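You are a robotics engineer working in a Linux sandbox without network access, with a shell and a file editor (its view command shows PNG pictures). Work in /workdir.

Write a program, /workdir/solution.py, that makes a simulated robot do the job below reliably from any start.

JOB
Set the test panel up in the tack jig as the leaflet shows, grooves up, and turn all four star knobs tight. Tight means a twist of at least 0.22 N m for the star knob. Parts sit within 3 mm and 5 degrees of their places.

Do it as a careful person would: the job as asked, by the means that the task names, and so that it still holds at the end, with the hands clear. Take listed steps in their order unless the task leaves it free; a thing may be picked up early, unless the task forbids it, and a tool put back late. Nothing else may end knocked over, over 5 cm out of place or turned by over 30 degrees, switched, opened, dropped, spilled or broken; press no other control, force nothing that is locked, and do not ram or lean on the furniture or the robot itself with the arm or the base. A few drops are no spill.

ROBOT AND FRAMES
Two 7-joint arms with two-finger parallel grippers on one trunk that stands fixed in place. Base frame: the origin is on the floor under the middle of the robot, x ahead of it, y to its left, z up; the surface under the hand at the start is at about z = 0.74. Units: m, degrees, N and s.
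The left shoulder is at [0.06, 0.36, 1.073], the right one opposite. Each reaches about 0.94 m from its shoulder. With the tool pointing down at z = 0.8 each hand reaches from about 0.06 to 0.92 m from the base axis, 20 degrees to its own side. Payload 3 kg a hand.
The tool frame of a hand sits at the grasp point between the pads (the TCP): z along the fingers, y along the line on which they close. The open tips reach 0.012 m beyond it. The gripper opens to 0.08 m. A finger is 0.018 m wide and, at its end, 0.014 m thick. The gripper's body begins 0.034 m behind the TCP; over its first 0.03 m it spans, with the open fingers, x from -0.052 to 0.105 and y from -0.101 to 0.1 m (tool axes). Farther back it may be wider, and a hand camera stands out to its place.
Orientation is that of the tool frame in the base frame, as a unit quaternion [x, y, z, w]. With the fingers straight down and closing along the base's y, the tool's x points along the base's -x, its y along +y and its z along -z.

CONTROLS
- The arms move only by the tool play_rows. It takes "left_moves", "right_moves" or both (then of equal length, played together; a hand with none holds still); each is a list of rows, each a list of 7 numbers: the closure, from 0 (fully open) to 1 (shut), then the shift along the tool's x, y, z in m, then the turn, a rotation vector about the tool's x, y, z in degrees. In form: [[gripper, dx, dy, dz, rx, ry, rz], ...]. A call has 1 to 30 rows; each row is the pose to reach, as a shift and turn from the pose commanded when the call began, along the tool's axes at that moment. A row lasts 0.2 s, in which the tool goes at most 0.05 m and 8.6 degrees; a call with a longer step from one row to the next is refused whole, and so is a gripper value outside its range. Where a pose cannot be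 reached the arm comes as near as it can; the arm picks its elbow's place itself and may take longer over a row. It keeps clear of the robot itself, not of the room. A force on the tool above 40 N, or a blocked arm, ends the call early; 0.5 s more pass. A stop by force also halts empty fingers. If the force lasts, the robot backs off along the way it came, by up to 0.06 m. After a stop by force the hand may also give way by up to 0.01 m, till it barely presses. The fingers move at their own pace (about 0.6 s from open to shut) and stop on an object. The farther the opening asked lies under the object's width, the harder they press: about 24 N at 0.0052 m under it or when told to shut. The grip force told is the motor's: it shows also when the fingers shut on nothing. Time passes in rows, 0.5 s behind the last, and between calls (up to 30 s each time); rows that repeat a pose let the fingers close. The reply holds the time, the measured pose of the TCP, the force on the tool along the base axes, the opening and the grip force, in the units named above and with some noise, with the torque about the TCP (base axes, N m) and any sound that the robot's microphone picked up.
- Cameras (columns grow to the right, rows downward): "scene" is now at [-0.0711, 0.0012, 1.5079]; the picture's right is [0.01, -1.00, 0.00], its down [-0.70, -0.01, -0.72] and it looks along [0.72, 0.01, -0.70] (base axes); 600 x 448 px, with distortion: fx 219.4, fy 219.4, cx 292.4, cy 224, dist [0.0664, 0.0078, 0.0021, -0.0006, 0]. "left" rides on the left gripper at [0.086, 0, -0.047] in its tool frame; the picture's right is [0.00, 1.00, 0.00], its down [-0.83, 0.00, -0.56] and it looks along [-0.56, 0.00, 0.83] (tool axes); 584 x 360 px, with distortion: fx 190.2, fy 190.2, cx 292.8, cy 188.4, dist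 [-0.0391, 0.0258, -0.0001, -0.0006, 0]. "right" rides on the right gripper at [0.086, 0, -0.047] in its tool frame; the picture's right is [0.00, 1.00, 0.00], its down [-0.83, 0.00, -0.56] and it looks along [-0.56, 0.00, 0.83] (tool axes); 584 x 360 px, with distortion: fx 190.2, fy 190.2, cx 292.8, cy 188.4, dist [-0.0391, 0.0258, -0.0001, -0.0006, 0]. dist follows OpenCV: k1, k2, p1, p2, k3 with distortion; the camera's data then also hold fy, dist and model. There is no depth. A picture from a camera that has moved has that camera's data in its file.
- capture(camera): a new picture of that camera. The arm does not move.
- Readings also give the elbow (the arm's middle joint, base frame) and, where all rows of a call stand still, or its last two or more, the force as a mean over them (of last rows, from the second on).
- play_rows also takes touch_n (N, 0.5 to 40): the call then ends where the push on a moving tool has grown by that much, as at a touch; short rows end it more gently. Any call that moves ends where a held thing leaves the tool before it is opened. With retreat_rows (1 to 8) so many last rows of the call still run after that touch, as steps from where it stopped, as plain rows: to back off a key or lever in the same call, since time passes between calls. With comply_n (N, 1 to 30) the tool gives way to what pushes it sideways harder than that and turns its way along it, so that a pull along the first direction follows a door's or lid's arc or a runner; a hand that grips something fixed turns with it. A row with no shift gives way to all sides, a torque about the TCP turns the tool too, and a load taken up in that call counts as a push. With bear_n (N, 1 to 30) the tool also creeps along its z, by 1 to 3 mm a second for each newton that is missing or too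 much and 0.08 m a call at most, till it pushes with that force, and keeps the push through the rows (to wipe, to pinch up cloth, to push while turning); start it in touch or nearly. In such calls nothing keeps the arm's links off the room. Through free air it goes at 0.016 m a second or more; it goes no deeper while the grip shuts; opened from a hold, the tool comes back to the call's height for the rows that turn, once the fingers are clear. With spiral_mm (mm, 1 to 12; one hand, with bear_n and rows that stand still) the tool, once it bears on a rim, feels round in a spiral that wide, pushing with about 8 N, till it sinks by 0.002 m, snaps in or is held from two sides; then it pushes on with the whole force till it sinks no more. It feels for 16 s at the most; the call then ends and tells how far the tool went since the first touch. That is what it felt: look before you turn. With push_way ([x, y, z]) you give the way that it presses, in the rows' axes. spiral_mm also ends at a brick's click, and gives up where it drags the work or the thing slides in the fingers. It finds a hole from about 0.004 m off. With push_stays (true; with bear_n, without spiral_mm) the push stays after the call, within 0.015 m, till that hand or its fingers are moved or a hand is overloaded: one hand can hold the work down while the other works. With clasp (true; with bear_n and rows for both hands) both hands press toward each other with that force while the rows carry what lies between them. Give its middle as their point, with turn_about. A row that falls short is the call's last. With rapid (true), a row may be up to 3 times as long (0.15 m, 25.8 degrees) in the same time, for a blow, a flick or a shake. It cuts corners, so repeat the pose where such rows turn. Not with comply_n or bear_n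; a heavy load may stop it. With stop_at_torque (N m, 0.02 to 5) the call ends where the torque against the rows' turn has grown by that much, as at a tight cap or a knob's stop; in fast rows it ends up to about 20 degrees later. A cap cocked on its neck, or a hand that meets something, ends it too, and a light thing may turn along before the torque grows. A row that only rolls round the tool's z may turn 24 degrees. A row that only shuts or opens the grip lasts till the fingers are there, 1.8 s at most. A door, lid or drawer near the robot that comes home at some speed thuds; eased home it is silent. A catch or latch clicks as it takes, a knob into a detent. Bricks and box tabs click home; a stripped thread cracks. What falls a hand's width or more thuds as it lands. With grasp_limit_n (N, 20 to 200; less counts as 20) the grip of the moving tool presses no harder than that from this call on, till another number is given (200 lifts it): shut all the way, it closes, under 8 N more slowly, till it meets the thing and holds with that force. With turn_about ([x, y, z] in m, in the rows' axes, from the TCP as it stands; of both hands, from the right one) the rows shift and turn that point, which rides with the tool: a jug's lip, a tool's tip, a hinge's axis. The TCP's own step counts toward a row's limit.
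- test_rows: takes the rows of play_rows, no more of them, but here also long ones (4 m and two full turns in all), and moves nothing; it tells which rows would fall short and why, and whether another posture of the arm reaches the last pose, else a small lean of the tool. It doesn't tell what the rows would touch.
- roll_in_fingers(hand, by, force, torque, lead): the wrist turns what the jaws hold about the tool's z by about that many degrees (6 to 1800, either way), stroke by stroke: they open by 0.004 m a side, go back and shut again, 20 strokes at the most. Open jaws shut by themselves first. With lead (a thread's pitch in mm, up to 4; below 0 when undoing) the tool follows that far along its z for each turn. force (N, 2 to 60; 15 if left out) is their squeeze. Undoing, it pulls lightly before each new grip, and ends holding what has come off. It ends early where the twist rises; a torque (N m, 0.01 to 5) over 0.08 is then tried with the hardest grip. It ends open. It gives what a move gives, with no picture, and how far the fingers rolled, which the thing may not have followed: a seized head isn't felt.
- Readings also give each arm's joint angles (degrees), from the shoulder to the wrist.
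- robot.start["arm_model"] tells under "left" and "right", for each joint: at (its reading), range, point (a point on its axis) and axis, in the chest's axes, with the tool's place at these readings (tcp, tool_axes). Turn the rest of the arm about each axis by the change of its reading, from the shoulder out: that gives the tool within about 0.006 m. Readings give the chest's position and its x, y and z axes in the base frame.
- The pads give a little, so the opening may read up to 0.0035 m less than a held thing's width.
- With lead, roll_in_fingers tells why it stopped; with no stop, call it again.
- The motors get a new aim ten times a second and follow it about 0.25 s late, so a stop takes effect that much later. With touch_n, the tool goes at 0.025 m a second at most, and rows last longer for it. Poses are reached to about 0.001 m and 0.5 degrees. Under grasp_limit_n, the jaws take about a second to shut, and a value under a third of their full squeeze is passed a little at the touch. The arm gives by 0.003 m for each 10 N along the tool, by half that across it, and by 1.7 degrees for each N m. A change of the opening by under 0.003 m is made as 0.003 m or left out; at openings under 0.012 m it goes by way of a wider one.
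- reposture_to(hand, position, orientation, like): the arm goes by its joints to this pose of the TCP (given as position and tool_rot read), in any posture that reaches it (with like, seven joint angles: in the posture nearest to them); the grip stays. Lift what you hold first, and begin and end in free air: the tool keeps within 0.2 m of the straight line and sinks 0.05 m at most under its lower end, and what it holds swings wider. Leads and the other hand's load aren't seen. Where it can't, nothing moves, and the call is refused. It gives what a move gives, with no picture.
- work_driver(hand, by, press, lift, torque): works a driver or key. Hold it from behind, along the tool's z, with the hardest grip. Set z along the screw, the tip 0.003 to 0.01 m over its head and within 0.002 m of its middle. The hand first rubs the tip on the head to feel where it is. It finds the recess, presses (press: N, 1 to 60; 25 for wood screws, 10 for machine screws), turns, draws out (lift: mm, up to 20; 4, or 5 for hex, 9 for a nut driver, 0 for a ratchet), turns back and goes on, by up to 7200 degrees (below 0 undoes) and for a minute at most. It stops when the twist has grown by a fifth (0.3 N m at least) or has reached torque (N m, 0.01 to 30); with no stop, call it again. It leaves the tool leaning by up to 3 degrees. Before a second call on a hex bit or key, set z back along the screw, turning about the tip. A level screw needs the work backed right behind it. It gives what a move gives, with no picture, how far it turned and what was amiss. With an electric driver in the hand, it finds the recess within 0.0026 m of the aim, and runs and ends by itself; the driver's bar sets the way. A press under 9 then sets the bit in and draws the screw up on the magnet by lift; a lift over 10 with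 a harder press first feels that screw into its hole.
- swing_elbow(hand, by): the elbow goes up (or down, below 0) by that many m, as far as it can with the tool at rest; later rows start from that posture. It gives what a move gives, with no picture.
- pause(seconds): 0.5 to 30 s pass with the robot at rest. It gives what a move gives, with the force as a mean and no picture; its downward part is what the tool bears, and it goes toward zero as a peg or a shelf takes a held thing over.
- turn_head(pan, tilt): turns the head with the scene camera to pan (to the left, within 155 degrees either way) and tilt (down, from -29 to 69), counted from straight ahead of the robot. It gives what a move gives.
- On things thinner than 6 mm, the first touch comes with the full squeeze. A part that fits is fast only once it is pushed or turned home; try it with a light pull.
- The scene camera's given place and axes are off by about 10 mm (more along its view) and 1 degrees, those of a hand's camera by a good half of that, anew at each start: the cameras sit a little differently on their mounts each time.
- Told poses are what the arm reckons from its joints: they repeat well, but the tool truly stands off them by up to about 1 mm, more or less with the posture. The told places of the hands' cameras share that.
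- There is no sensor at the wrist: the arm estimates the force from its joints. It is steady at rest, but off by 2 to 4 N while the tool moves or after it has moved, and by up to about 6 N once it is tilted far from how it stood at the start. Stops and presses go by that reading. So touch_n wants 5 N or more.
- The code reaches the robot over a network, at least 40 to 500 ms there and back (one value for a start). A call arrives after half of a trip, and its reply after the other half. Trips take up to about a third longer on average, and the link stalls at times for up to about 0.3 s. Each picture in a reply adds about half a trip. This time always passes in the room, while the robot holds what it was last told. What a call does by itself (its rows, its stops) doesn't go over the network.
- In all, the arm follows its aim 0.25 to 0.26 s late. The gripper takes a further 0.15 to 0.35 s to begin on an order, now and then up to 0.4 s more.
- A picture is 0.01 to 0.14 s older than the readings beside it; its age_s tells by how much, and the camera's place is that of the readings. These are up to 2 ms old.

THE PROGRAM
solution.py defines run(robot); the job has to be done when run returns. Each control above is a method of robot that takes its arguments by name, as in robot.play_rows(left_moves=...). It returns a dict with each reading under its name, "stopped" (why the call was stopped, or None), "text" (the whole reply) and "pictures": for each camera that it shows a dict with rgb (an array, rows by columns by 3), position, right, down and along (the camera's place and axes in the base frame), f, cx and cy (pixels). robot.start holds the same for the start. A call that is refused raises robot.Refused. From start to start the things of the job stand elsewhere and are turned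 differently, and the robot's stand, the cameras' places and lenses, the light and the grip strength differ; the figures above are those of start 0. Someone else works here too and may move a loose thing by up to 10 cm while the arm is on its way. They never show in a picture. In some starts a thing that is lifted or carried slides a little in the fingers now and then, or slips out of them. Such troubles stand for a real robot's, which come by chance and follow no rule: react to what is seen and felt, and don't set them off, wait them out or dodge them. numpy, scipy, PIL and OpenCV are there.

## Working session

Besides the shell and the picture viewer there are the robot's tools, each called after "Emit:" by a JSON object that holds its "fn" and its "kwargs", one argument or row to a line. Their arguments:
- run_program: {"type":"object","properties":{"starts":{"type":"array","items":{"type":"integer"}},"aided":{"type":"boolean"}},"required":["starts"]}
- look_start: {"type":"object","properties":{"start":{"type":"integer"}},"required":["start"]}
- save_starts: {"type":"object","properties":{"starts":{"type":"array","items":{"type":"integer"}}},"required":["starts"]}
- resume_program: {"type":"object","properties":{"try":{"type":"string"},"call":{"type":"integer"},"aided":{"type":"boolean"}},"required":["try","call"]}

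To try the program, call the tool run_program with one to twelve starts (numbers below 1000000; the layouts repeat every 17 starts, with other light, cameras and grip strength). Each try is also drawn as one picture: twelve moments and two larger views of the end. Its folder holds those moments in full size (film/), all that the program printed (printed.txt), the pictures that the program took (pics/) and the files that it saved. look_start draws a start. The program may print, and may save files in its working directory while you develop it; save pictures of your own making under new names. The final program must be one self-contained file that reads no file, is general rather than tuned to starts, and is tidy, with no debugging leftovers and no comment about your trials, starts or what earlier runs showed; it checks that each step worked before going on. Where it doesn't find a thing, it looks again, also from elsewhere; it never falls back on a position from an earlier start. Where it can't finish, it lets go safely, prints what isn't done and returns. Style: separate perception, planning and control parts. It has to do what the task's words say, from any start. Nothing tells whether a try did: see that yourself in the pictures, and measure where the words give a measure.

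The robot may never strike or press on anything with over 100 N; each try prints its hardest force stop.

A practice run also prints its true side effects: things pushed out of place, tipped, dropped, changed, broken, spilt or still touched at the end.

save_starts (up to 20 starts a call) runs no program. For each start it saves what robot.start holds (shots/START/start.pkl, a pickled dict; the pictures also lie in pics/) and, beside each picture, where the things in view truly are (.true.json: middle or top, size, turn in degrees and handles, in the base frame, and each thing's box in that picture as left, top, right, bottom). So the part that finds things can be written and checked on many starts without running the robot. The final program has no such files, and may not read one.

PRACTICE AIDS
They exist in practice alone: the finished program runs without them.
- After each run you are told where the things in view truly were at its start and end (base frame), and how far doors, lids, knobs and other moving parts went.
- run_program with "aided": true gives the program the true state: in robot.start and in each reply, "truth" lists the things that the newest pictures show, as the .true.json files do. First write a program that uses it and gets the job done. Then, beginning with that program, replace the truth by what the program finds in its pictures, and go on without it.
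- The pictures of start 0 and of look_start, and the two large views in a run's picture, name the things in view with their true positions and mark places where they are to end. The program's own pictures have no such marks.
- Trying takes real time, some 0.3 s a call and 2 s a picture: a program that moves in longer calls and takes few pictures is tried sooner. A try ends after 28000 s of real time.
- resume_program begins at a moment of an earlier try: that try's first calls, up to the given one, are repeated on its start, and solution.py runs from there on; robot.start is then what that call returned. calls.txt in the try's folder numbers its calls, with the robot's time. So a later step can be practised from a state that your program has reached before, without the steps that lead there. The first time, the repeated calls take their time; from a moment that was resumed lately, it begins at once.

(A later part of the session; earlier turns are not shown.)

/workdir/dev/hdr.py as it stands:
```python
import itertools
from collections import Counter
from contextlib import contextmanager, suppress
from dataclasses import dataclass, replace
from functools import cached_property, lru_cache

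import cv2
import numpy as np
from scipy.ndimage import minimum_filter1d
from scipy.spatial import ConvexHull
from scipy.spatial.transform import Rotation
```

```bash
cd /workdir/dev; wc -l src/*.py hdr.py build.py x_dev.py; cat build.py; cat src/70_work.py
```

```text
   254 src/10_geometry.py
   149 src/20_models.py
   203 src/30_edges.py
   275 src/40_finding.py
   286 src/45_search.py
    69 src/47_held.py
   101 src/50_reach.py
   260 src/52_plan.py
   391 src/54_bench.py
   186 src/60_arm.py
   178 src/65_scout.py
   381 src/70_work.py
    11 hdr.py
     7 build.py
    98 x_dev.py
  2849 total
import sys,glob,os
here=os.path.dirname(os.path.abspath(__file__))
parts=[open(here+'/doc.py').read().rstrip()+'\n\n' if os.path.exists(here+'/doc.py') else '',open(here+'/hdr.py').read().rstrip()]
s=parts[0]+parts[1]
for f in sorted(glob.glob(here+'/src/*.py'))+sys.argv[1:]: s+='\n\n\n'+open(f).read().strip()
open('/workdir/solution.py','w').write(s+'\n')
compile(s,'solution.py','exec')
# ======================================================================
# Control: handling the parts
# ======================================================================

PITCH = 0.00125
PROOF_TWIST = 0.5
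SEATED = 0.0012
LEEWAY = {TAB: 0.0025, BACKING: 0.0025, PIN: 0.005, KNOB: 0.0015}
NUDGES = mm((0, 0, 0), (0, 1.3, 0), (0, -1.3, 0), (1.3, 0, 0), (-1.3, 0, 0), (0, 2.6, 0), (0, -2.6, 0))


class Handler:
    """Carries out planned moves. Each raises a Setback where a check fails, with the hand empty and clear."""

    def __init__(self, crew, scout):
        self.crew, self.scout, self.bench = crew, scout, scout.bench

    def carry_out(self, move):
        arm = self.crew.use(move.side)
        try:
            if isinstance(move, Drag):
                self.drag(arm, move)
            elif move.slot:
                self.fit(arm, move)
            else:
                self.take(arm, move)
                self.set_down(arm, move.leave, move.slack)
        except Setback:
            self.bench.doubt(move.thing)
            if arm.load:
                self.put_aside(arm, move)
                if move.slot:
                    self.scout.inspect(move.slot.place.p)
            else:
                arm.rise(0.04)
            raise

    def put_aside(self, arm, move):
        """Get rid of the load safely: on a free spot, else where it was taken, else on what lies under it."""
        thing = arm.load
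        for stand in self.bench.lay_by(move):
            with suppress(Setback):
                if arm.load:
                    self.set_down(arm, stand)
        with suppress(Setback):
            if arm.load:
                arm.lower(arm.aim.raised(self.bench.table_z - thing.pose(thing.kind.model.corners)[:, 2].min()))
                arm.let_go(move.take.opening)
        arm.rise(0.02)

    def take(self, arm, move):
        """Grip the part, see that it is between the pads as planned, and lift it."""
        thing, bench = move.thing, self.bench
        thing.pose = thing.pose if move.slack else move.take.part
        arm.intend_opening(move.take.opening)
        self.scout.sight(arm, thing, move.take.tool.raised(HOVER))
        tool = move.take.tool if move.slack else thing.pose @ move.grip.tool
        try:
            arm.move(tool.raised(0.04), rest=0)
            is_down = arm.move(tool, step=0.01, touch_n=12) or arm.move(tool, step=0.003, touch_n=12)
            if not is_down and np.linalg.norm(arm.pose.p - tool.p) > move.slack:
                raise Setback(f"the fingers didn't get down beside the {thing.kind.name}")
            arm.set_opening(0.0)
            if not max(move.grip.width - 0.005 - move.slack, 0.007) < arm.opening < move.grip.width + 0.003 + move.slack:
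                raise Setback(f"the grip missed the {thing.kind.name}")
            planned = move.grip.tool.inv()
            held = Pose((arm.pose.inv() @ tool @ planned).p * (1, 0, 1) + planned.p * (0, 1, 0), planned.R)
            thing.pose = arm.pose @ held
            if thing.kind.is_long and not thing.sure and not end_shows(thing, arm.look(), bench.bodies(thing)):
                raise Setback(f"the {thing.kind.name} isn't between the pads as it should be")
        except Setback:
            arm.reach.failed.append(tool)
            arm.let_go(move.take.opening)
            raise
        arm.load, arm.held, thing.sure = thing, held, False
        arm.move(arm.aim.raised(0.02), step=0.01, rest=0)

    def look_at_load(self, arm):
        """Take a picture and correct the load's pose in the hand by it."""
        view, before = arm.look(), arm.held
        arm.held = find_held(arm.load.kind, arm.held, view, self.bench.things(arm.load), self.bench.table_z)
        note(' held', D(arm.held @ before.inv()), truth_near(arm.load.kind, view.tool @ arm.held), 'open', arm.opening)
        return view

    def set_down(self, arm, stand, slack=0.0):
        """Put the load on the table. Unless it is surely left upright, it has to be looked for again."""
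        thing, hover = arm.load, 0.022 if stand.part.p[2] > self.bench.table_z + 0.001 else 0.012
        self.crew.travel(arm, (stand.part @ arm.held.inv()).raised(hover + slack))
        self.look_at_load(arm)
        tool = stand.part @ arm.held.inv()
        short = arm.lower(tool, beyond=0.016)
        if short > 0.002:
            short = arm.lower(tool, 12)
        if short > 0.005 and thing.kind is PIN:
            arm.press([arm.aim] * 3, 8, spiral_mm=3)
        note('  set down', M(short))
        pose = Pose((*thing.pose.p[:2], stand.part.p[2]), stand.part.R)
        arm.let_go(stand.opening)
        thing.pose = pose
        if short > 0.003 or slack or not thing.is_upright:
            self.bench.doubt(thing)

    def drag(self, arm, move):
        """Slide a part along under the finger tips, or roll it over; then it has to be looked for again."""
        thing = move.thing
        arm.intend_opening(move.press.width)
        self.scout.sight(arm, thing, (thing.pose @ move.press.tool).raised(0.05))
        tool = thing.pose @ move.press.tool
        arm.move(tool.raised(0.008), rest=0)
        short = arm.lower(tool, beyond=0.006)
        if short > 0.002:
            short = arm.lower(tool, 12, beyond=0.006)
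        if abs(short) > 0.004:
            raise Setback(f"the finger tips didn't meet the top of the {thing.kind.name}")
        way = [arm.aim] * 3
        for shift in move.shifts:
            way += arm.reach.between(way[-1], way[0].shifted(shift), 0.01)
        arm.press(way + way[-1:], move.force)
        thing.pose, thing.sure = thing.pose.shifted((arm.pose.p - tool.p) * (1, 1, 0)), False
        arm.rise(0.05, rest=2)
        if not thing.is_upright:
            self.bench.doubt(thing)
            return
        seen = refit(thing.kind, thing.pose, [arm.look()], self.bench.bodies(thing))
        note(' dragged', round(seen.score, 2), D(thing.pose.inv() @ seen.pose))
        if seen.score < 0.3:
            raise Setback(f"the {thing.kind.name} didn't come along")
        thing.pose = seen.pose

    def fit(self, arm, move):
        """Take a part, bring it into its slot, let go and see that it sits there."""
        slot, bench = move.slot, self.bench
        self.take(arm, move)
        self.insert(arm, move)
        if slot.kind is KNOB:
            self.start_thread(arm)
        arm.let_go(move.leave.opening)
        bench.forget(move.thing)
        move.thing.pose = (bench.jig.pose @ slot.place).raised(0.001 * (slot.kind is KNOB))
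        bench.fitted[slot] = move.thing
        self.scout.confirm(arm, slot)

    def insert(self, arm, move):
        """Bring the load over its slot and let it down, a little to one side or another if it doesn't go in.

        A sill plank comes down outside its place and is then slid against the middle plank.
        """
        slot, jig = move.slot, self.scout.jig_for[arm.side]
        place = self.bench.jig.pose.inv() @ move.leave.part
        early = place.p[2] - slot.place.p[2]
        depth = slot.entry - early
        over = (jig @ place @ arm.held.inv()).raised(depth + 0.008)
        if slot.kind is PIN:
            over = over.shifted(jig.R @ (np.sign(place.p[0]) * 0.004, 0, 0))
            self.crew.travel(arm, over.raised(0.04))
            arm.move(over, step=0.01, rest=2, touch_n=15)
        else:
            self.crew.travel(arm, over)
        nudge = np.zeros(3)
        for attempt, usual_nudge in enumerate(NUDGES):
            tool, high_end = self.line_up(arm, move, place)
            nudge = nudge - mm(0, high_end, 0) if attempt and high_end else usual_nudge
            spot = tool.shifted(jig.R @ nudge)
            arm.move(spot.raised(depth + 0.003), step=0.005)
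            short = self.seat(arm, spot, slot.kind, early)
            if short < LEEWAY.get(slot.kind, 0.003):
                break
            clear = max(depth + 0.004 - short * (not slot.kind.is_long), 0.003)
            arm.move(arm.pose.raised(clear), step=0.005, rest=2, free=False)
            if slot.kind is KNOB and attempt % 3 == 0:
                self.feel_slide(arm, spot.raised(depth))
        else:
            arm.reach.failed.append(tool)
            raise Setback(f"{slot} doesn't go in")
        if slot.kind is SILL:
            home = tool.shifted(jig.R @ (nudge * (0, 1, 0) - slot.place.R @ SILL_ASIDE))
            arm.move(arm.aim.raised(0.0015), Pose((*home.p[:2], arm.aim.p[2] + 0.001), home.R), step=0.001, free=False)
            arm.lower(home)
            note('  slide', M(arm.pose.p - home.p), arm.force)

    def line_up(self, arm, move, place):
        """From a picture over the slot: the tool's pose that brings the load to its place, and which end has swung up (0 for none)."""
        bench, kind, jig = self.bench, move.slot.kind, self.scout.jig_for[arm.side]
        view = self.look_at_load(arm)
        load = view.tool @ arm.held
        jig = fit_jig(jig, view, bench.bodies(move.thing)[1:] + [(kind.model, load)])
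        tool, swing = jig @ place @ arm.held.inv(), arm.held.angle_to(move.grip.tool.inv())
        if abs(arm.opening - move.grip.width + 0.001) > 0.0045 or swing > 12 or swing > 2.5 and not (
                arm.reach.allows(tool) and bench.obstacles(move.thing).clearance(tool, move.leave.opening) > 0):
            raise Setback(f"the {kind.name} has shifted in the fingers")
        lengthwise = jig.R.T @ load.R[:, 1]
        return tool, np.sign(lengthwise[1] * lengthwise[2]) * (abs(lengthwise[2]) > 0.04)

    def feel_slide(self, arm, on_tip):
        """Find how far the knob has slid down in the fingers, by setting the rim of its hub on the stud's tip."""
        height, on_tip = arm.aim.p[2] - on_tip.p[2], on_tip.shifted(on_tip.R[:, 1] * 0.005)
        arm.move(on_tip.raised(height + 0.002), step=0.005)
        slide = arm.lower(on_tip, beyond=0.007)
        note('  felt', M(slide))
        arm.held = arm.held.shifted(-UP @ on_tip.R * slide)
        arm.move(arm.pose.raised(0.005), step=0.005, rest=2, free=False)

    def seat(self, arm, tool, kind, early):
        """Let the load down, push if it stops short, and then feel round for the way in; gives how far short it ends."""
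        beyond = 0.002 if kind is PIN and early > 0.001 else 0.004
        short = arm.lower(tool, 7, beyond)
        note('  lower', M(arm.pose.p - tool.p), arm.force)
        if short > SEATED and kind is not KNOB:
            short = arm.lower(tool, 14, beyond)
            note('  firm', M(arm.pose.p - tool.p), arm.force)
        if short > SEATED and kind in (BACKING, TAB, PIN, CLAMP) and early < 0.001:
            arm.press([arm.aim] * 3, 8, spiral_mm=3)
            short = arm.pose.p[2] - tool.p[2]
            note('  spiral', M(arm.pose.p - tool.p), arm.force, arm.stopped[28:60])
        return short

    def start_thread(self, arm):
        """Screw the knob that is held on its stud's tip most of the way down, and try it with a light pull."""
        start, arm.load = arm.pose, None
        for _ in range(3):
            self.spin(arm, 1800)
            arm.set_opening(0.0)
            if arm.opening < 0.025:
                arm.let_go(0.05)
                raise Setback("the star knob came off its stud")
            low = arm.aim
            arm.move(low.raised(0.006), step=0.002, touch_n=10, free=False)
            rise = arm.pose.p[2] - low.p[2]
            note('  pull', M(rise), arm.force, arm.opening)
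            if rise < 0.004:
                arm.move(low, step=0.002, free=False)
                return
            arm.lower(low, 10, 0.0)
            arm.set_opening(0.046)
            arm.move(Pose(start.p, arm.aim.R))

    def spin(self, arm, degrees):
        """Screw the knob between the fingers down by so many degrees, or till it comes up tight."""
        start, rolled = arm.pose, 0.0
        for _ in range(6):
            rolled += arm.roll(degrees - rolled, torque=0.35, lead=PITCH / MM)
            note('  roll', round(rolled), arm.stopped[:40], M(arm.pose.p - start.p))
            if "nothing" in arm.stopped:
                return
            tight = "torque asked" in arm.stopped
            arm.move(Pose(start.p - UP * PITCH * rolled / 360, arm.aim.R))
            if tight or degrees - rolled < 20:
                return

    def twist(self, arm, axis):
        """Shut the fingers on the knob, turn it a little further about its stud and give the twist that it bears."""
        idle = arm.torque[2]
        arm.set_opening(0.0)
        for _ in range(16):
            arm.play([arm.aim.turned(UP, -0.8, axis)] * 2, free=False)
            if arm.torque[2] - idle > PROOF_TWIST:
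                break
        note('   twist', round(arm.torque[2] - idle, 2), arm.opening)
        return arm.torque[2] - idle

    def tighten(self, slot):
        """Turn a knob that is on its stud till it bears the proof twist; tells whether it did so from the first."""
        bench, knob = self.bench, self.bench.fitted[slot]
        side, stand = bench.knob_stand(slot)
        if stand is None:
            raise Setback(f"no hand gets at {slot}")
        arm, jig = self.crew.use(side), self.scout.jig_for[side]
        tool, axis = jig @ bench.jig.pose.inv() @ stand.tool, jig(slot.place.p)
        for attempt in range(5):
            arm.intend_opening(stand.opening)
            seen = best_fit((KNOB,), jig @ slot.place, [self.crew.picture_from(arm, tool.raised(0.04))], bench.bodies(knob))
            note('tighten', slot, side, round(seen.score, 2), truth_near(KNOB, seen.pose))
            reached = arm.move(tool.turned(UP, wrap(seen.pose.yaw - stand.part.yaw, 60), axis), step=0.01, rest=2, touch_n=15)
            twist = self.twist(arm, axis) if reached else 0.0
            there, arm.aim = arm.opening > 0.025, arm.pose
            arm.set_opening(stand.opening)
            if reached and there and twist < PROOF_TWIST:
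                self.spin(arm, 1080)
            arm.let_go(stand.opening)
            if not there:
                bench.doubt(knob)
                raise Setback(f"{slot} isn't on its stud")
            if twist >= PROOF_TWIST:
                knob.pose = bench.jig.pose @ slot.place
                return attempt == 0
        raise Setback(f"{slot} doesn't come up tight")


# ======================================================================
# Control: the job
# ======================================================================

MOVES_PER_SLOT = 16


class Job:
    """Works through the leaflet, planning each move from what the bench holds at that moment."""

    def __init__(self, robot):
        self.crew = Crew(robot)
        self.scout = Scout(self.crew)
        self.tight = set()

    def do(self):
        self.scout.get_bearings()
        self.finish()

    def finish(self):
        bench, handler = self.scout.bench, Handler(self.crew, self.scout)
        for _ in range(4):
            self.fill_slots(bench, handler)
            try:
                self.tighten_knobs(bench, handler)
            except Setback as setback:
                print(f"Setback: {setback}")
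                note('SETBACK', setback)
                continue
            for end in SIGNS:
                self.scout.inspect((0, end * 0.07, 0))
            if not bench.open_slots():
                return

    def fill_slots(self, bench, handler):
        tries = Counter()
        self.scout.search()
        while bench.open_slots():
            slot = bench.open_slots()[0]
            tries[slot] += 1
            if tries[slot] > MOVES_PER_SLOT:
                raise Setback(f"{slot} couldn't be fitted")
            move = bench.next_move(slot)
            note(describe(self, slot, move))
            try:
                if move:
                    handler.carry_out(move)
                else:
                    self.look_again(bench, slot, tries)
            except Setback as setback:
                print(f"Setback: {setback}")
                note('SETBACK', setback)
            self.scout.search()
            self.tight.clear()

    def look_again(self, bench, slot, tries):
        """With no move in sight for a slot, have the parts for it looked for afresh."""
        tries[slot] += MOVES_PER_SLOT // 3
        things = [thing for thing in bench.loose if thing.kind is slot.kind or bench.is_astray(thing)]
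        for thing in things:
            bench.doubt(thing)
        if not any(thing.kind is slot.kind for thing in things):
            bench.missing.append(Thing(slot.kind, bench.jig.pose))

    def tighten_knobs(self, bench, handler):
        """Go round the knobs till all are found tight, as turning one may ease its fellow."""
        slots = [slot for slot in bench.slots if slot.kind is KNOB]
        for _ in range(4):
            for slot in slots:
                if slot not in self.tight:
                    if not handler.tighten(slot):
                        self.tight -= {other for other in slots if other.place.p[0] == slot.place.p[0]}
                    self.tight.add(slot)
            slots.reverse()

    def left_undone(self):
        bench = self.scout.bench
        slots = bench.slots if bench else leaflet()
        return ([f"{slot} isn't fitted" for slot in slots if not bench or slot not in bench.fitted]
                + [f"{slot} isn't tight" for slot in slots if slot.kind is KNOB and slot not in self.tight])


def run(robot):
    job = Job(robot)
    try:
        job.do()
    except Setback as setback:
        print(f"Giving up: {setback}")
    for side in sorted(job.crew.busy):
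        with suppress(Setback):
            job.crew.park(job.crew.arms[side])
    undone = job.left_undone()
    print("Not done: " + "; ".join(undone) if undone else "The panel is set up and all four knobs are tight.")
```

```bash
cd /workdir/dev; cat src/65_scout.py src/45_search.py
```

```text
# ======================================================================
# Control: looking for things
# ======================================================================

PARTS = {BACKING: 2, TAB: 4, MIDDLE: 1, SILL: 2, PIN: 4, CLAMP: 2, KNOB: 4, RACK: 1}


class Scout:
    """Moves the hands' cameras about and keeps the bench up to date with what they show."""

    def __init__(self, crew):
        self.crew = crew
        self.bench = None
        self.jig_for = {}

    def get_bearings(self):
        """Find the jig, fit each hand's camera to it, and find the parts. `jig_for` is the jig as each arm reckons it."""
        views, rough = [], None
        for x, y, height, lean in ((0.62, 0.27, 0.28, -15), (0.70, 0.20, 0.24, -5), (0.60, 0.36, 0.32, -20)):
            for arm in self.crew.arms.values():
                arm.move(hand_pose((x, arm.reach.sign * y, NOMINAL_TABLE_Z + height), 0, lean), rest=2)
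                views.append(arm.look() if arm.camera else arm.first_look(NOMINAL_TABLE_Z))
            rough = find_jig(views, NOMINAL_TABLE_Z)
            if rough:
                break
        else:
            raise Setback("the jig wasn't found")
        for side in self.crew.arms:
            arm = self.crew.use(side)
            rough = self.jig_for[side] = self.measure_jig(arm, rough)
            stands = ((0.78, 0.36, -90, -5), (0.80, 0.30, 0, 0), (0.64, 0.30, 0, -15))
            views += self.crew.pictures_from(arm, [hand_pose((x, arm.reach.sign * y, rough.p[2] + 0.17), arm.reach.sign * yaw, lean)
                                                   for x, y, yaw, lean in stands])
        jig = self.jig_for["left"].toward(self.jig_for["right"], 0.5)
        top = TopView(views, (0.45, -0.62), (1.05, 0.62))
        reaches = {side: arm.reach for side, arm in self.crew.arms.items()}
        bench = self.bench = self.crew.bench = Bench(reaches, jig, top.table_outline(jig.p[2] - PLATE_THICKNESS))
        bench.loose = find_parts(top, bench.table_z, PARTS, [bench.jig])
        for kind, count in PARTS.items():
            found = [thing for thing in bench.loose if thing.kind is kind]
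            bench.missing += [Thing(kind, found[0].pose if found else jig) for _ in range(count - len(found))]

    def measure_jig(self, arm, rough):
        """Pictures of the jig from several sides, and from more if those don't agree."""
        s, views = arm.reach.sign, []
        for stands in ((((-0.03, 0, 0.13), 0, 0), ((-0.07, 0, 0.125), 0, 20), ((-0.02, s * 0.03, 0.135), -90, 0), ((-0.04, s * 0.05, 0.14), -180, 0)),
                       (((-0.04, 0, 0.16), -135, 0), ((-0.04, s * 0.02, 0.16), -45, 5), ((-0.03, s * 0.03, 0.15), 45, 0))):
            views += self.crew.pictures_from(arm, [hand_pose(rough.p + offset, s * yaw, lean) for offset, yaw, lean in stands])
            jig = calibrate(views, rough) if len(views) > 2 else None
            if jig:
                return jig
        raise Setback(f"the {arm.side} camera's pictures of the jig don't agree")

    def look_round(self, point, side=None):
        """Pictures of a place from several sides, beginning at the side that the hand is nearest to."""
        arm = self.crew.use(side or self.bench.nearest_side(point))
        arm.intend_opening(MAX_OPENING)
        poses = self.bench.viewpoints(arm.side, point)
        if poses and arm.reach.turning(arm.aim, poses[0]) > arm.reach.turning(arm.aim, poses[-1]):
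            poses.reverse()
        return self.crew.pictures_from(arm, poses)

    def sight(self, arm, thing, tool):
        """Look at a loose part from just above before it is touched; it is a setback if it or a neighbour has moved."""
        bench, view = self.bench, self.crew.picture_from(arm, tool)
        gone = [other for other in bench.loose if not other.sure and is_gone(other, view, bench.bodies(other))]
        if thing.is_upright:
            seen = refit(thing.kind, thing.pose, [view], bench.bodies(thing))
            note(' sight', round(seen.score, 2), D(thing.pose.inv() @ seen.pose), truth_near(thing.kind, seen.pose))
            pose = Pose(seen.pose.p, thing.pose.R) if thing.kind is PIN else seen.pose
            if seen.score > 0.3 and thing.distance_to(pose) < 0.005:
                thing.pose, gone = pose, [other for other in gone if other is not thing]
            elif not thing.sure:
                gone.append(thing)
        for other in gone:
            bench.doubt(other)
        if gone:
            raise Setback(f"the {gone[-1].kind.name} isn't where it was")

    def sits_right(self, slot, views):
        """Whether these pictures, all from one hand, show the slot's part in its place."""
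        thing = self.bench.fitted[slot]
        side = next(side for side, arm in self.crew.arms.items() if arm.camera is views[0].camera)
        expected = self.jig_for[side] @ self.bench.jig.pose.inv() @ thing.pose
        others = self.bench.bodies(thing)
        seen = best_fit((KNOB,), expected, views, others) if slot.kind is KNOB else fit_upright(slot.kind, expected, views, others, False)
        off = expected.inv() @ seen.pose
        note(' sits', slot, len(views), round(seen.score, 2), D(off), truth_near(slot.kind, Pose.flat(.755, .05, .76) @ slot.place))
        least_score, most_off = (0.4, 0.0027) if len(views) > 1 else (0.45 if slot.kind is PIN else 0.55, 0.0023)
        return (seen.score > least_score and np.linalg.norm(off.p) < most_off and (slot.kind in (PIN, KNOB) or abs(off.yaw) < 5)
                and not perched(slot.kind, expected, views, others))

    def confirm(self, arm, slot):
        """See that a part that has just been let go sits in its slot: from here if that leaves no doubt, else from all round."""
        if slot.kind is BACKING or not self.sits_right(slot, [arm.look()]):
            views = self.look_round(self.bench.jig.pose(slot.place.p), arm.side)
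            if not (views and self.sits_right(slot, views)):
                raise Setback(f"{slot} doesn't sit right")

    def review_fitted(self, views):
        """Check the fitted parts that these pictures show well; one that doesn't sit right is booked as missing."""
        bench = self.bench
        for slot, thing in list(bench.fitted.items()):
            if not thing.sure and is_in_sight(thing, views, bench.bodies(thing)) and not self.sits_right(slot, views):
                bench.doubt(thing)

    def inspect(self, spot):
        """Check the fitted parts round this spot of the jig."""
        self.review_fitted(self.look_round(self.bench.jig.pose(spot)))

    def review_loose(self, views):
        """Bring the loose things that these pictures show well up to date; one that has gone is booked as missing."""
        bench = self.bench
        for thing in list(bench.loose):
            others = bench.bodies(thing)
            if sum(is_gone(thing, view, others) for view in views) >= 2:
                bench.doubt(thing)
            elif thing.is_upright and not thing.sure and is_in_sight(thing, views, others):
                seen = refit(thing.kind, thing.pose, views, others)
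                note('  review', thing.kind.name, round(seen.score, 2), D(thing.pose.inv() @ seen.pose))
                if seen.score > 0.3:
                    thing.pose = seen.pose
                else:
                    bench.doubt(thing)

    def search(self):
        """Look for the missing things where they last were, then all over the table; those not found are given up.

        The fitted parts in the pictures are checked last, since a thing that is still missing may lie on them.
        """
        bench, visited, unchecked = self.bench, [], []
        while bench.missing:
            places = [thing.centre for thing in bench.missing]
            places += sorted(bench.search_places(), key=lambda place: np.linalg.norm(place - places[0]))
            place = next((place for place in places if all(np.linalg.norm((place - other)[:2]) > 0.05 for other in visited)), None)
            if place is None:
                print("Not found:", ", ".join(thing.kind.name for thing in bench.missing))
                bench.missing = []
                return
            visited.append(place)
            unchecked.append((self.look_round(place), place))
            self.pick_out_all(*unchecked[-1])
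            while unchecked and not bench.missing:
                views, place = unchecked.pop()
                self.review_fitted(views)
                if bench.missing:
                    self.pick_out_all(views, place)

    def pick_out_all(self, views, place):
        """Book the missing things that lie about this place, each after a look from close by."""
        bench = self.bench
        self.review_loose(views)
        for lost in sorted(bench.missing, key=lambda thing: -thing.kind.model.radius):
            found = self.pick_out(lost, views, place, 0.2)
            if found.score > 0.05 and (found.score < 0.2 or np.linalg.norm((found.centre - place)[:2]) > 0.05):
                first, closer = found, self.look_round(found.centre)
                self.review_loose(closer)
                found = self.pick_out(first, closer, first.centre, 0.04)
                found.score += 0.04 * (found.distance_to(first.pose) < 0.004)
            if found.score > 0.14:
                found.sure = True
                bench.forget(lost)
                bench.enter(found)

    def pick_out(self, lost, views, place, radius):
        """The likeliest such thing that the pictures show within this radius of the place, at an open slot or anywhere."""
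        bench, kind, area = self.bench, lost.kind, self.bench.area(place, radius)
        if not (views and len(area)):
            return Thing(kind, lost.pose)
        slots = [bench.jig.pose @ slot.place for slot in bench.open_slots() if slot.kind is kind]
        slots = [pose for pose in slots if np.linalg.norm((pose.p - place)[:2]) < radius]
        found = find_seated(kind, views, bench.bodies(), slots)
        if not found:
            hints = [lost.pose, *slots] if np.linalg.norm(lost.centre - place) < 0.2 else slots
            found = identify(kind, views, bench.things(), bench.table_z, area, hints)
            found.score *= bench.covers(found.centre)
        note(' search' if radius > 0.1 else '  closer', kind.name, M(place), 'at', M(found.centre), round(found.pose.tilt), round(found.score, 2), truth_near(found.kind, found.pose))
        return found
# ======================================================================
# Perception: a part that may lie any way
# ======================================================================

DIRECTIONS = 8


def edge_maps(view):
    """For each of some directions across an edge: per pixel, from 0 to 1, whether such an edge runs through it."""
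    image = 20 * np.sqrt(view.smooth + 20)
    gx, gy = (cv2.Sobel(image, cv2.CV_32F, *order) / 8 for order in ((1, 0), (0, 1)))
    strengths, crests = [], []
    for angle in np.arange(DIRECTIONS) * np.pi / DIRECTIONS:
        cos, sin = float(np.cos(angle)), float(np.sin(angle))
        x, y = np.meshgrid(np.arange(-3, 4), np.arange(-3, 4))
        along = np.exp(-((x * cos + y * sin) / 0.6) ** 2 - ((y * cos - x * sin) / 2.2) ** 2)
        change = cv2.filter2D(gx * cos + gy * sin, -1, along / along.sum())
        grey = change.mean(2)
        strength = np.sqrt(grey ** 2 + 4 * ((change - grey[..., None]) ** 2).mean(2))
        beside = [cv2.warpAffine(strength, np.array([[1, 0, k * cos], [0, 1, k * sin]]), grey.shape[::-1]) for k in (1, -1, 3, -3)]
        crests.append(np.where(strength >= np.maximum(*beside[:2]), strength - np.minimum(*beside[2:]), 0))
        strengths.append(strength)
    strengths = np.array(strengths)
    return (ramp(np.array(crests), 1.2, 6.0) * ramp(strengths / (strengths.max(0) + 1e-6), 0.7, 0.9)).astype(np.float32)


def widened(image, width):
    """Each value also counts nearby, fading out at about twice this many pixels."""
    result = grown = image
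    for step in range(1, int(2 * width) + 1):
        grown = cv2.dilate(grown, cv2.getStructuringElement(cv2.MORPH_CROSS if step % 2 else cv2.MORPH_RECT, (3, 3)))
        result = np.maximum(result, grown * np.float32(np.exp(-0.5 * (step / width) ** 2)))
    return result


class Evidence:
    """What one picture shows of a kind of part, beyond the known things."""

    def __init__(self, view, kind, known, table_z):
        self.view, self.kind, self.eye = view, kind, view.pose
        h, w = view.rgb.shape[:2]
        pixels = np.stack(np.meshgrid(np.arange(0, w, 2), np.arange(0, h, 2)), -1) + 0.5
        ways = unit(view.lens.rays(pixels)) @ self.eye.R.T
        ranges = [(table_z - self.eye.p[2]) / np.minimum(ways[:, 2], -1e-3)]
        ranges += [thing.kind.model.ranges(thing.pose, self.eye.p, ways) for thing in known]
        alike = np.array([False] + [TINTS[thing.kind.colour] == TINTS[kind.colour] for thing in known])[np.argmin(ranges, axis=0)]
        alike = cv2.resize(cv2.dilate(alike.reshape(pixels.shape[:2]).astype(np.float32), np.ones((3, 3))), (w, h))
        depth = cv2.resize(np.min(ranges, axis=0).reshape(pixels.shape[:2]).astype(np.float32), (w, h))
        self.depth = np.where(view.clear > 0.5, depth + 0.004, 0)
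        self.fill = np.array([np.minimum(view.colours[kind.colour] - 0.5, 0.5 - 0.5 * alike), 2 * view.colours["brass"] - 0.7])
        self.explained = np.zeros((DIRECTIONS, h, w), np.float32)
        for thing in known:
            model = thing.kind.model
            _, spot, _ = self.trace(model.points[model.sharp][None], model.tangents[model.sharp][None], thing.pose.R[None], thing.pose.p[None])
            for shift in (-1, 0, 1):
                self.explained[(spot[0] + shift) % DIRECTIONS, spot[1], spot[2]] = 1
        self.explained = np.array([cv2.dilate(layer, cv2.getStructuringElement(cv2.MORPH_ELLIPSE, (7, 7))) for layer in self.explained])
        self.edges = edge_maps(view) * (1 - self.explained) * view.clear
        self.merits = {}

    def merit(self, width):
        """Per direction and pixel: what an edge of the part earns there, if it may be this many pixels off."""
        if width not in self.merits:
            near = np.array([widened(layer, width) for layer in self.edges])
            chance = np.array([cv2.GaussianBlur(layer, (0, 0), 4 + 2 * width) for layer in near])
            self.merits[width] = near - 0.7 * chance - 0.2 * (1 - self.explained)
        return self.merits[width]

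    def sees(self, points):
        """Which points, given in the camera's axes, are in plain sight, and their rows and columns."""
        u, v = np.moveaxis(np.rint(self.view.lens.project(points)).astype(np.int32), -1, 0)
        h, w = self.depth.shape
        u, v = np.clip(u, 0, w - 1), np.clip(v, 0, h - 1)
        seen = (points[..., 2] > 0.03) & ((points * points).sum(-1) < self.depth[v, u] ** 2)
        return seen, v[seen], u[seen]

    def trace(self, points, tangents, R, p):
        """For edge points at many poses: whose each visible one is, its direction and pixel, and its pixels per metre."""
        turns = (self.eye.R.T @ R).transpose(0, 2, 1)
        points, tangents = points @ turns + ((p - self.eye.p) @ self.eye.R)[:, None], tangents @ turns
        seen, rows, columns = self.sees(points)
        points, tangents = points[seen], tangents[seen]
        along = (tangents[:, :2] - points[:, :2] * (tangents[:, 2:] / points[:, 2:])) / points[:, 2:]
        direction = np.rint(np.arctan2(along[:, 0], -along[:, 1]) * DIRECTIONS / np.pi).astype(int) % DIRECTIONS
        return np.nonzero(seen)[0], (direction, rows, columns), np.minimum(np.hypot(*along.T), 7) * self.view.lens.f[0]

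    def support(self, R, p, width, count):
        """For many poses: the pixels of edge that speak for the part there, less those against, and the most there could be."""
        model = self.kind.model
        samples, lengths = model.aspects
        aspect = (np.einsum("nij,ni->nj", R, self.eye.p - p - R @ self.kind.middle) @ BEARINGS.T).argmax(1)
        index = samples[aspect, :count]
        owner, spot, size = self.trace(model.points[index], model.tangents[index], R, p)
        size *= lengths[aspect][owner] / count
        merit, most = np.bincount(owner, self.merit(width)[spot] * size, len(p)), np.bincount(owner, size, len(p))
        pick = np.linspace(0, len(model.skin[0]) - 1, count).astype(int)
        points, normals = (values[pick] for values in model.skin)
        on_top = R[:, 2] @ normals.T > (0.5 if self.kind.colour == "metal" else -0.5)
        owner, index = np.nonzero(on_top & model.skin_aspects[aspect][:, pick])
        seen, rows, columns = self.sees((np.einsum("nij,nj->ni", R[owner], points[index]) + p[owner] - self.eye.p) @ self.eye.R)
        on_hub = (points[index[seen], 2] < 0.0119) & (self.kind is KNOB)
        fill = np.bincount(owner[seen], self.fill[on_hub.astype(int), rows, columns], len(p)) / (np.bincount(owner[seen], minlength=len(p)) + 1)
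        return merit + 0.3 * fill * most, most

    def novelty(self, points):
        """How much that isn't explained shows about each point, and whether it is in sight."""
        edges = cv2.GaussianBlur(self.edges.max(0), (0, 0), 8)
        image = ramp(edges, 0.0, 0.12) + cv2.GaussianBlur(2 * np.maximum(self.fill[0], 0), (0, 0), 3)
        seen, rows, columns = self.sees((points - self.eye.p) @ self.eye.R)
        values = np.zeros(len(points))
        values[seen] = image[rows, columns]
        return values, seen


TINTS = {"metal": "grey", "dark": "grey", "black": "grey", "blue": "blue", "copper": "copper", "yellow": "yellow"}


class Terrain:
    """The height of the table and the known things on it."""

    CELL = 0.002

    def __init__(self, things, table_z):
        self.heights = np.full((750, 1000), table_z, np.float32)
        for thing in things:
            points = thing.pose(thing.kind.model.cloud)
            np.maximum.at(self.heights, self.cell(points), points[:, 2])
        self.heights = cv2.erode(cv2.dilate(self.heights, np.ones((3, 3))), np.ones((4, 4)))

    def cell(self, points):
        return (np.clip(points[..., 0] / self.CELL, 0, 749).astype(int), np.clip((points[..., 1] + 1) / self.CELL, 0, 999).astype(int))

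    def settle(self, kind, R, middles):
        """The positions at which the part touches down when it is let down in these orientations at these places."""
        cloud = kind.model.cloud
        cloud = np.vstack([cloud[:: len(cloud) // 150 + 1], kind.model.corners[:: len(kind.model.corners) // 50 + 1]])
        p = middles - R @ kind.middle
        points = cloud @ R.transpose(0, 2, 1) + p[:, None]
        return p + UP * (self.heights[self.cell(points)] - points[..., 2]).max(1)[:, None]


def total_support(evidences, R, p, width, count):
    merit = np.zeros(len(p))
    for start in range(0, len(p), 4000):
        part = slice(start, start + 4000)
        merit[part] = sum(evidence.support(R[part], p[part], width, count)[0] for evidence in evidences)
    return merit


def best_apart(kind, R, p, merit, count, size):
    """The indices of the best poses, with just one of those that nearly fill the same space."""
    axes = R[:, :, 1 if kind.is_long else 2] * kind.model.radius
    keys = np.floor(np.column_stack([p + R @ kind.middle, axes]) / size).astype(int)
    order = np.argsort(-merit)[:count * 30]
    return order[np.sort(np.unique(keys[order], axis=0, return_index=True)[1])][:count]


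def tumbled(kind, hints, count, rng):
    """Orientations and middles that a long part may come to if it falls from one of these poses and rolls over."""
    hints = [hints[i] for i in rng.integers(len(hints), size=count)]
    R = np.array([hint.R for hint in hints]) @ Rotation.from_rotvec(rng.normal(0, (0, 0.9, 0), (count, 3))).as_matrix()
    R = Rotation.from_rotvec(rng.normal(0, 0.04, (count, 3))).as_matrix() @ R
    return R, np.array([hint(kind.middle) for hint in hints]) + rng.normal(0, (0.014, 0.008, 0), (count, 3))


def rough_poses(kind, evidences, terrain, area, hints):
    """Scatter the part over the places where the pictures show something new, and breed the poses that fit best."""
    rng = np.random.default_rng(0)
    spots = np.column_stack([area, terrain.heights[terrain.cell(area)]])
    interest = np.zeros(len(spots))
    for height in (0.012, 0.025, 0.04) if kind.is_long else (0.012, 0.025):
        values, seen = np.sum([evidence.novelty(spots + UP * height) for evidence in evidences], axis=0)
        interest = np.maximum(interest, values / (seen + 0.7))
    chances = interest ** 5 + 1e-9
    count = 40000
    middles = spots[rng.choice(len(spots), count, p=chances / chances.sum())] + rng.normal(0, 0.003, (count, 3))
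    rests = np.array([rest.R for rest in kind.rests])[rng.integers(len(kind.rests), size=count)]
    tilts = rng.normal(0, (0.15 if kind.is_long else 0.35, 0.35, 0), (count, 3)) * (rng.random((count, 1)) < 0.4)
    R = (Rotation.from_rotvec(UP * rng.uniform(0, 2 * np.pi, (count, 1))) * Rotation.from_rotvec(tilts)).as_matrix() @ rests
    if kind.is_long and hints:
        R[:8000], middles[:8000] = tumbled(kind, hints, 8000, rng)
    p = np.vstack([terrain.settle(kind, R[i:i + 4000], middles[i:i + 4000]) for i in range(0, count, 4000)])
    merit = total_support(evidences, R, p, 4, 32)
    for width, points, keep, size in ((4, 48, 300, 0.006), (4, 48, 200, 0.004), (2.5, 64, 120, 0.003), (2.5, 64, 80, 0.002),
                                      (1.5, 96, 50, 0.0015), (1.5, 96, 30, 0.001), (1.5, 160, 20, 0.0007)):
        best = np.repeat(best_apart(kind, R, p, merit, keep, 3 * size + 0.006), 6000 // keep // (points // 48))
        R, p = jiggled(kind, R[best], p[best], size * np.append(False, best[1:] == best[:-1]), terrain, rng)
        merit = total_support(evidences, R, p, width, points)
    return [Pose(p[i], R[i]) for i in best_apart(kind, R, p, merit, 4, 0.015)]


def jiggled(kind, R, p, sizes, terrain, rng):
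    """The poses shifted and turned at random, so that the part's ends move by about these sizes, and set down again."""
    extent = np.ptp(kind.model.corners, axis=0) / 2
    sizes = sizes[:, None] * (rng.random((len(p), 6)) < 0.5) * rng.normal(size=(len(p), 6))
    middles = p + R @ kind.middle + np.einsum("nij,nj->ni", R, sizes[:, :3] * (1, 3 if kind.is_long else 1, 1))
    R = R @ Rotation.from_rotvec(sizes[:, 3:] / np.sqrt(extent @ extent - extent ** 2)).as_matrix()
    return R, terrain.settle(kind, R, middles)


def fit_freely(kind, pose, views, others, reaches=(4, 3, 2, 2)):
    """Shift and turn a part in every way till its edges meet those in the pictures."""
    x, middle = np.zeros(6), Pose(kind.middle)

    def moved(v):
        return pose @ middle @ Pose.twist(v) @ middle.inv()

    for reach in reaches:
        sets = [EdgeSet(view, kind.model, moved(x), others).search(reach) for view in views]
        x, _ = robust_fit(lambda v: np.concatenate([e.misfit(moved(v)) for e in sets]),
                          np.concatenate([e.weight for e in sets]), x, [0.004] * 3 + [0.1] * 3, max(reach / 4, 0.5), 2)
    return moved(x)


def squared_up(kind, pose, terrain):
    """The pose put right if the part nearly lies flat on something, in one of its rests."""
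    level, corners = kind.levelled(pose), kind.model.corners
    gaps = np.unique(terrain.heights[terrain.cell(pose(kind.model.cloud))]) - level(corners)[:, 2].min()
    level = level.raised(gaps[np.abs(gaps).argmin()])
    return level if level.angle_to(pose) < 14 and np.linalg.norm(level(corners) - pose(corners), axis=1).max() < 0.0045 else pose


def groove_contrast(pose, views, others):
    """How much more than a plain face a backing bar at this pose shows lengthwise streaks where its groove would be."""
    grid = np.stack(np.meshgrid(np.arange(-5, 5.1, 0.5), np.arange(-65, 66, 5), [15]), -1)[:, :, 0]
    points, contrasts = pose(grid * MM), []
    for view in views:
        to_eye = view.pose.p - points[:, 10]
        seen = view.shows(points.reshape(-1, 3), others).reshape(grid.shape[:2]).all(1)
        seen &= (unit(to_eye) @ pose.R[:, 2] > 0.3) & (np.linalg.norm(to_eye, axis=1) < 0.25)
        if seen.sum() > 5:
            red = np.log(view.sample(view.project(points[seen]))[..., 0] + 4)
            contrasts.append(np.abs(np.median(red[:, 4:] + red[:, :-4] - 2 * red[:, 2:-2], axis=0)).max() - 0.035)
    return max(contrasts, default=0.0)


def right_way_up(kind, pose, views, others):
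    """A bar's outline is the same upside down: a clamp bar then counts as upright, and a backing bar is told by its groove."""
    both = pose, pose.turned(pose.R[:, 1], 180, pose(kind.middle))
    if kind is BACKING:
        return max(both, key=lambda pose: groove_contrast(pose, views, others) + 0.003 * pose.R[2, 2])
    return min(both, key=lambda pose: pose.tilt) if kind is CLAMP else pose


def find_lying(kind, views, known, table_z, area, hints=()):
    """The likeliest pose of a part over these spots, however it lies; the hints are poses that it may well be at."""
    evidences = [Evidence(view, kind, known, table_z) for view in views]
    terrain, middle = Terrain(known, table_z), Pose(kind.middle)
    others = [thing.body for thing in known]
    poses = rough_poses(kind, evidences, terrain, area, hints)
    for axis, angle in (((0, 1, 0), 90), ((0, 1, 0), 180), ((0, 1, 0), 270), ((1, 0, 0), 180), (UP, 90), (UP, 180)):
        poses.append(poses[0] @ middle @ Pose(R=turn(axis, angle)) @ middle.inv())
    poses = [fit_freely(kind, pose, views, others) for pose in (*poses, *hints)]
    R, p = np.array([pose.R for pose in poses]), np.array([pose.p for pose in poses])
    merit, most = np.sum([evidence.support(R, p, 1.0, 160) for evidence in evidences], axis=0)
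    best = merit.argmax()
    found = Thing(kind, right_way_up(kind, poses[best], views, others), merit[best] / (most[best] + 100))
    found.pose = next((hint for hint in hints if found.distance_to(hint) < 0.003), None) or squared_up(kind, found.pose, terrain)
    return found


def identify(kind, views, known, table_z, area, hints):
    """The likeliest part of this kind over these spots; it scores higher if the search for upright parts finds the same."""
    top = TopView(views, area.min(0) - kind.half.max(), area.max(0) + kind.half.max())
    standing = find_parts(top, table_z, {kind: 1}, known)
    if kind is PIN:
        standing = [pin for pin in standing if any(other.kind is RACK and overlap(other, pin) for other in known)]
    found = find_lying(kind, views, known, table_z, area, [thing.pose for thing in standing] + hints)
    found.score += 0.08 * any(found.distance_to(thing.pose) < 0.003 for thing in standing)
    return found


def perched(kind, place, views, others):
    """The pose of a backing bar at its place if an end has caught on the low frame there, which takes several views to tell."""
    if kind is not BACKING or len(views) < 2:
        return None
    pose = fit_freely(kind, place, views, others, (6, 4, 3, 2, 2))
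    return pose if (pose(kind.model.corners) - place(kind.model.corners))[:, 2].max() > 0.003 else None


def find_seated(kind, views, others, places):
    """A part that plainly sits at or on one of these places in the jig, or None. Only a plank can sit level some way off it."""
    fits = [(best_fit((kind,), place, views, others), place) for place in places if is_in_sight(Thing(kind, place), views, others)]
    fits = [Thing(kind, perched(kind, place, views, others) or fit.pose, fit.score) for fit, place in fits
            if fit.score > 0.45 and fit.distance_to(place) < (0.02 if kind in (MIDDLE, SILL) else 0.0035)]
    return max(fits, key=lambda fit: fit.score, default=None)
```

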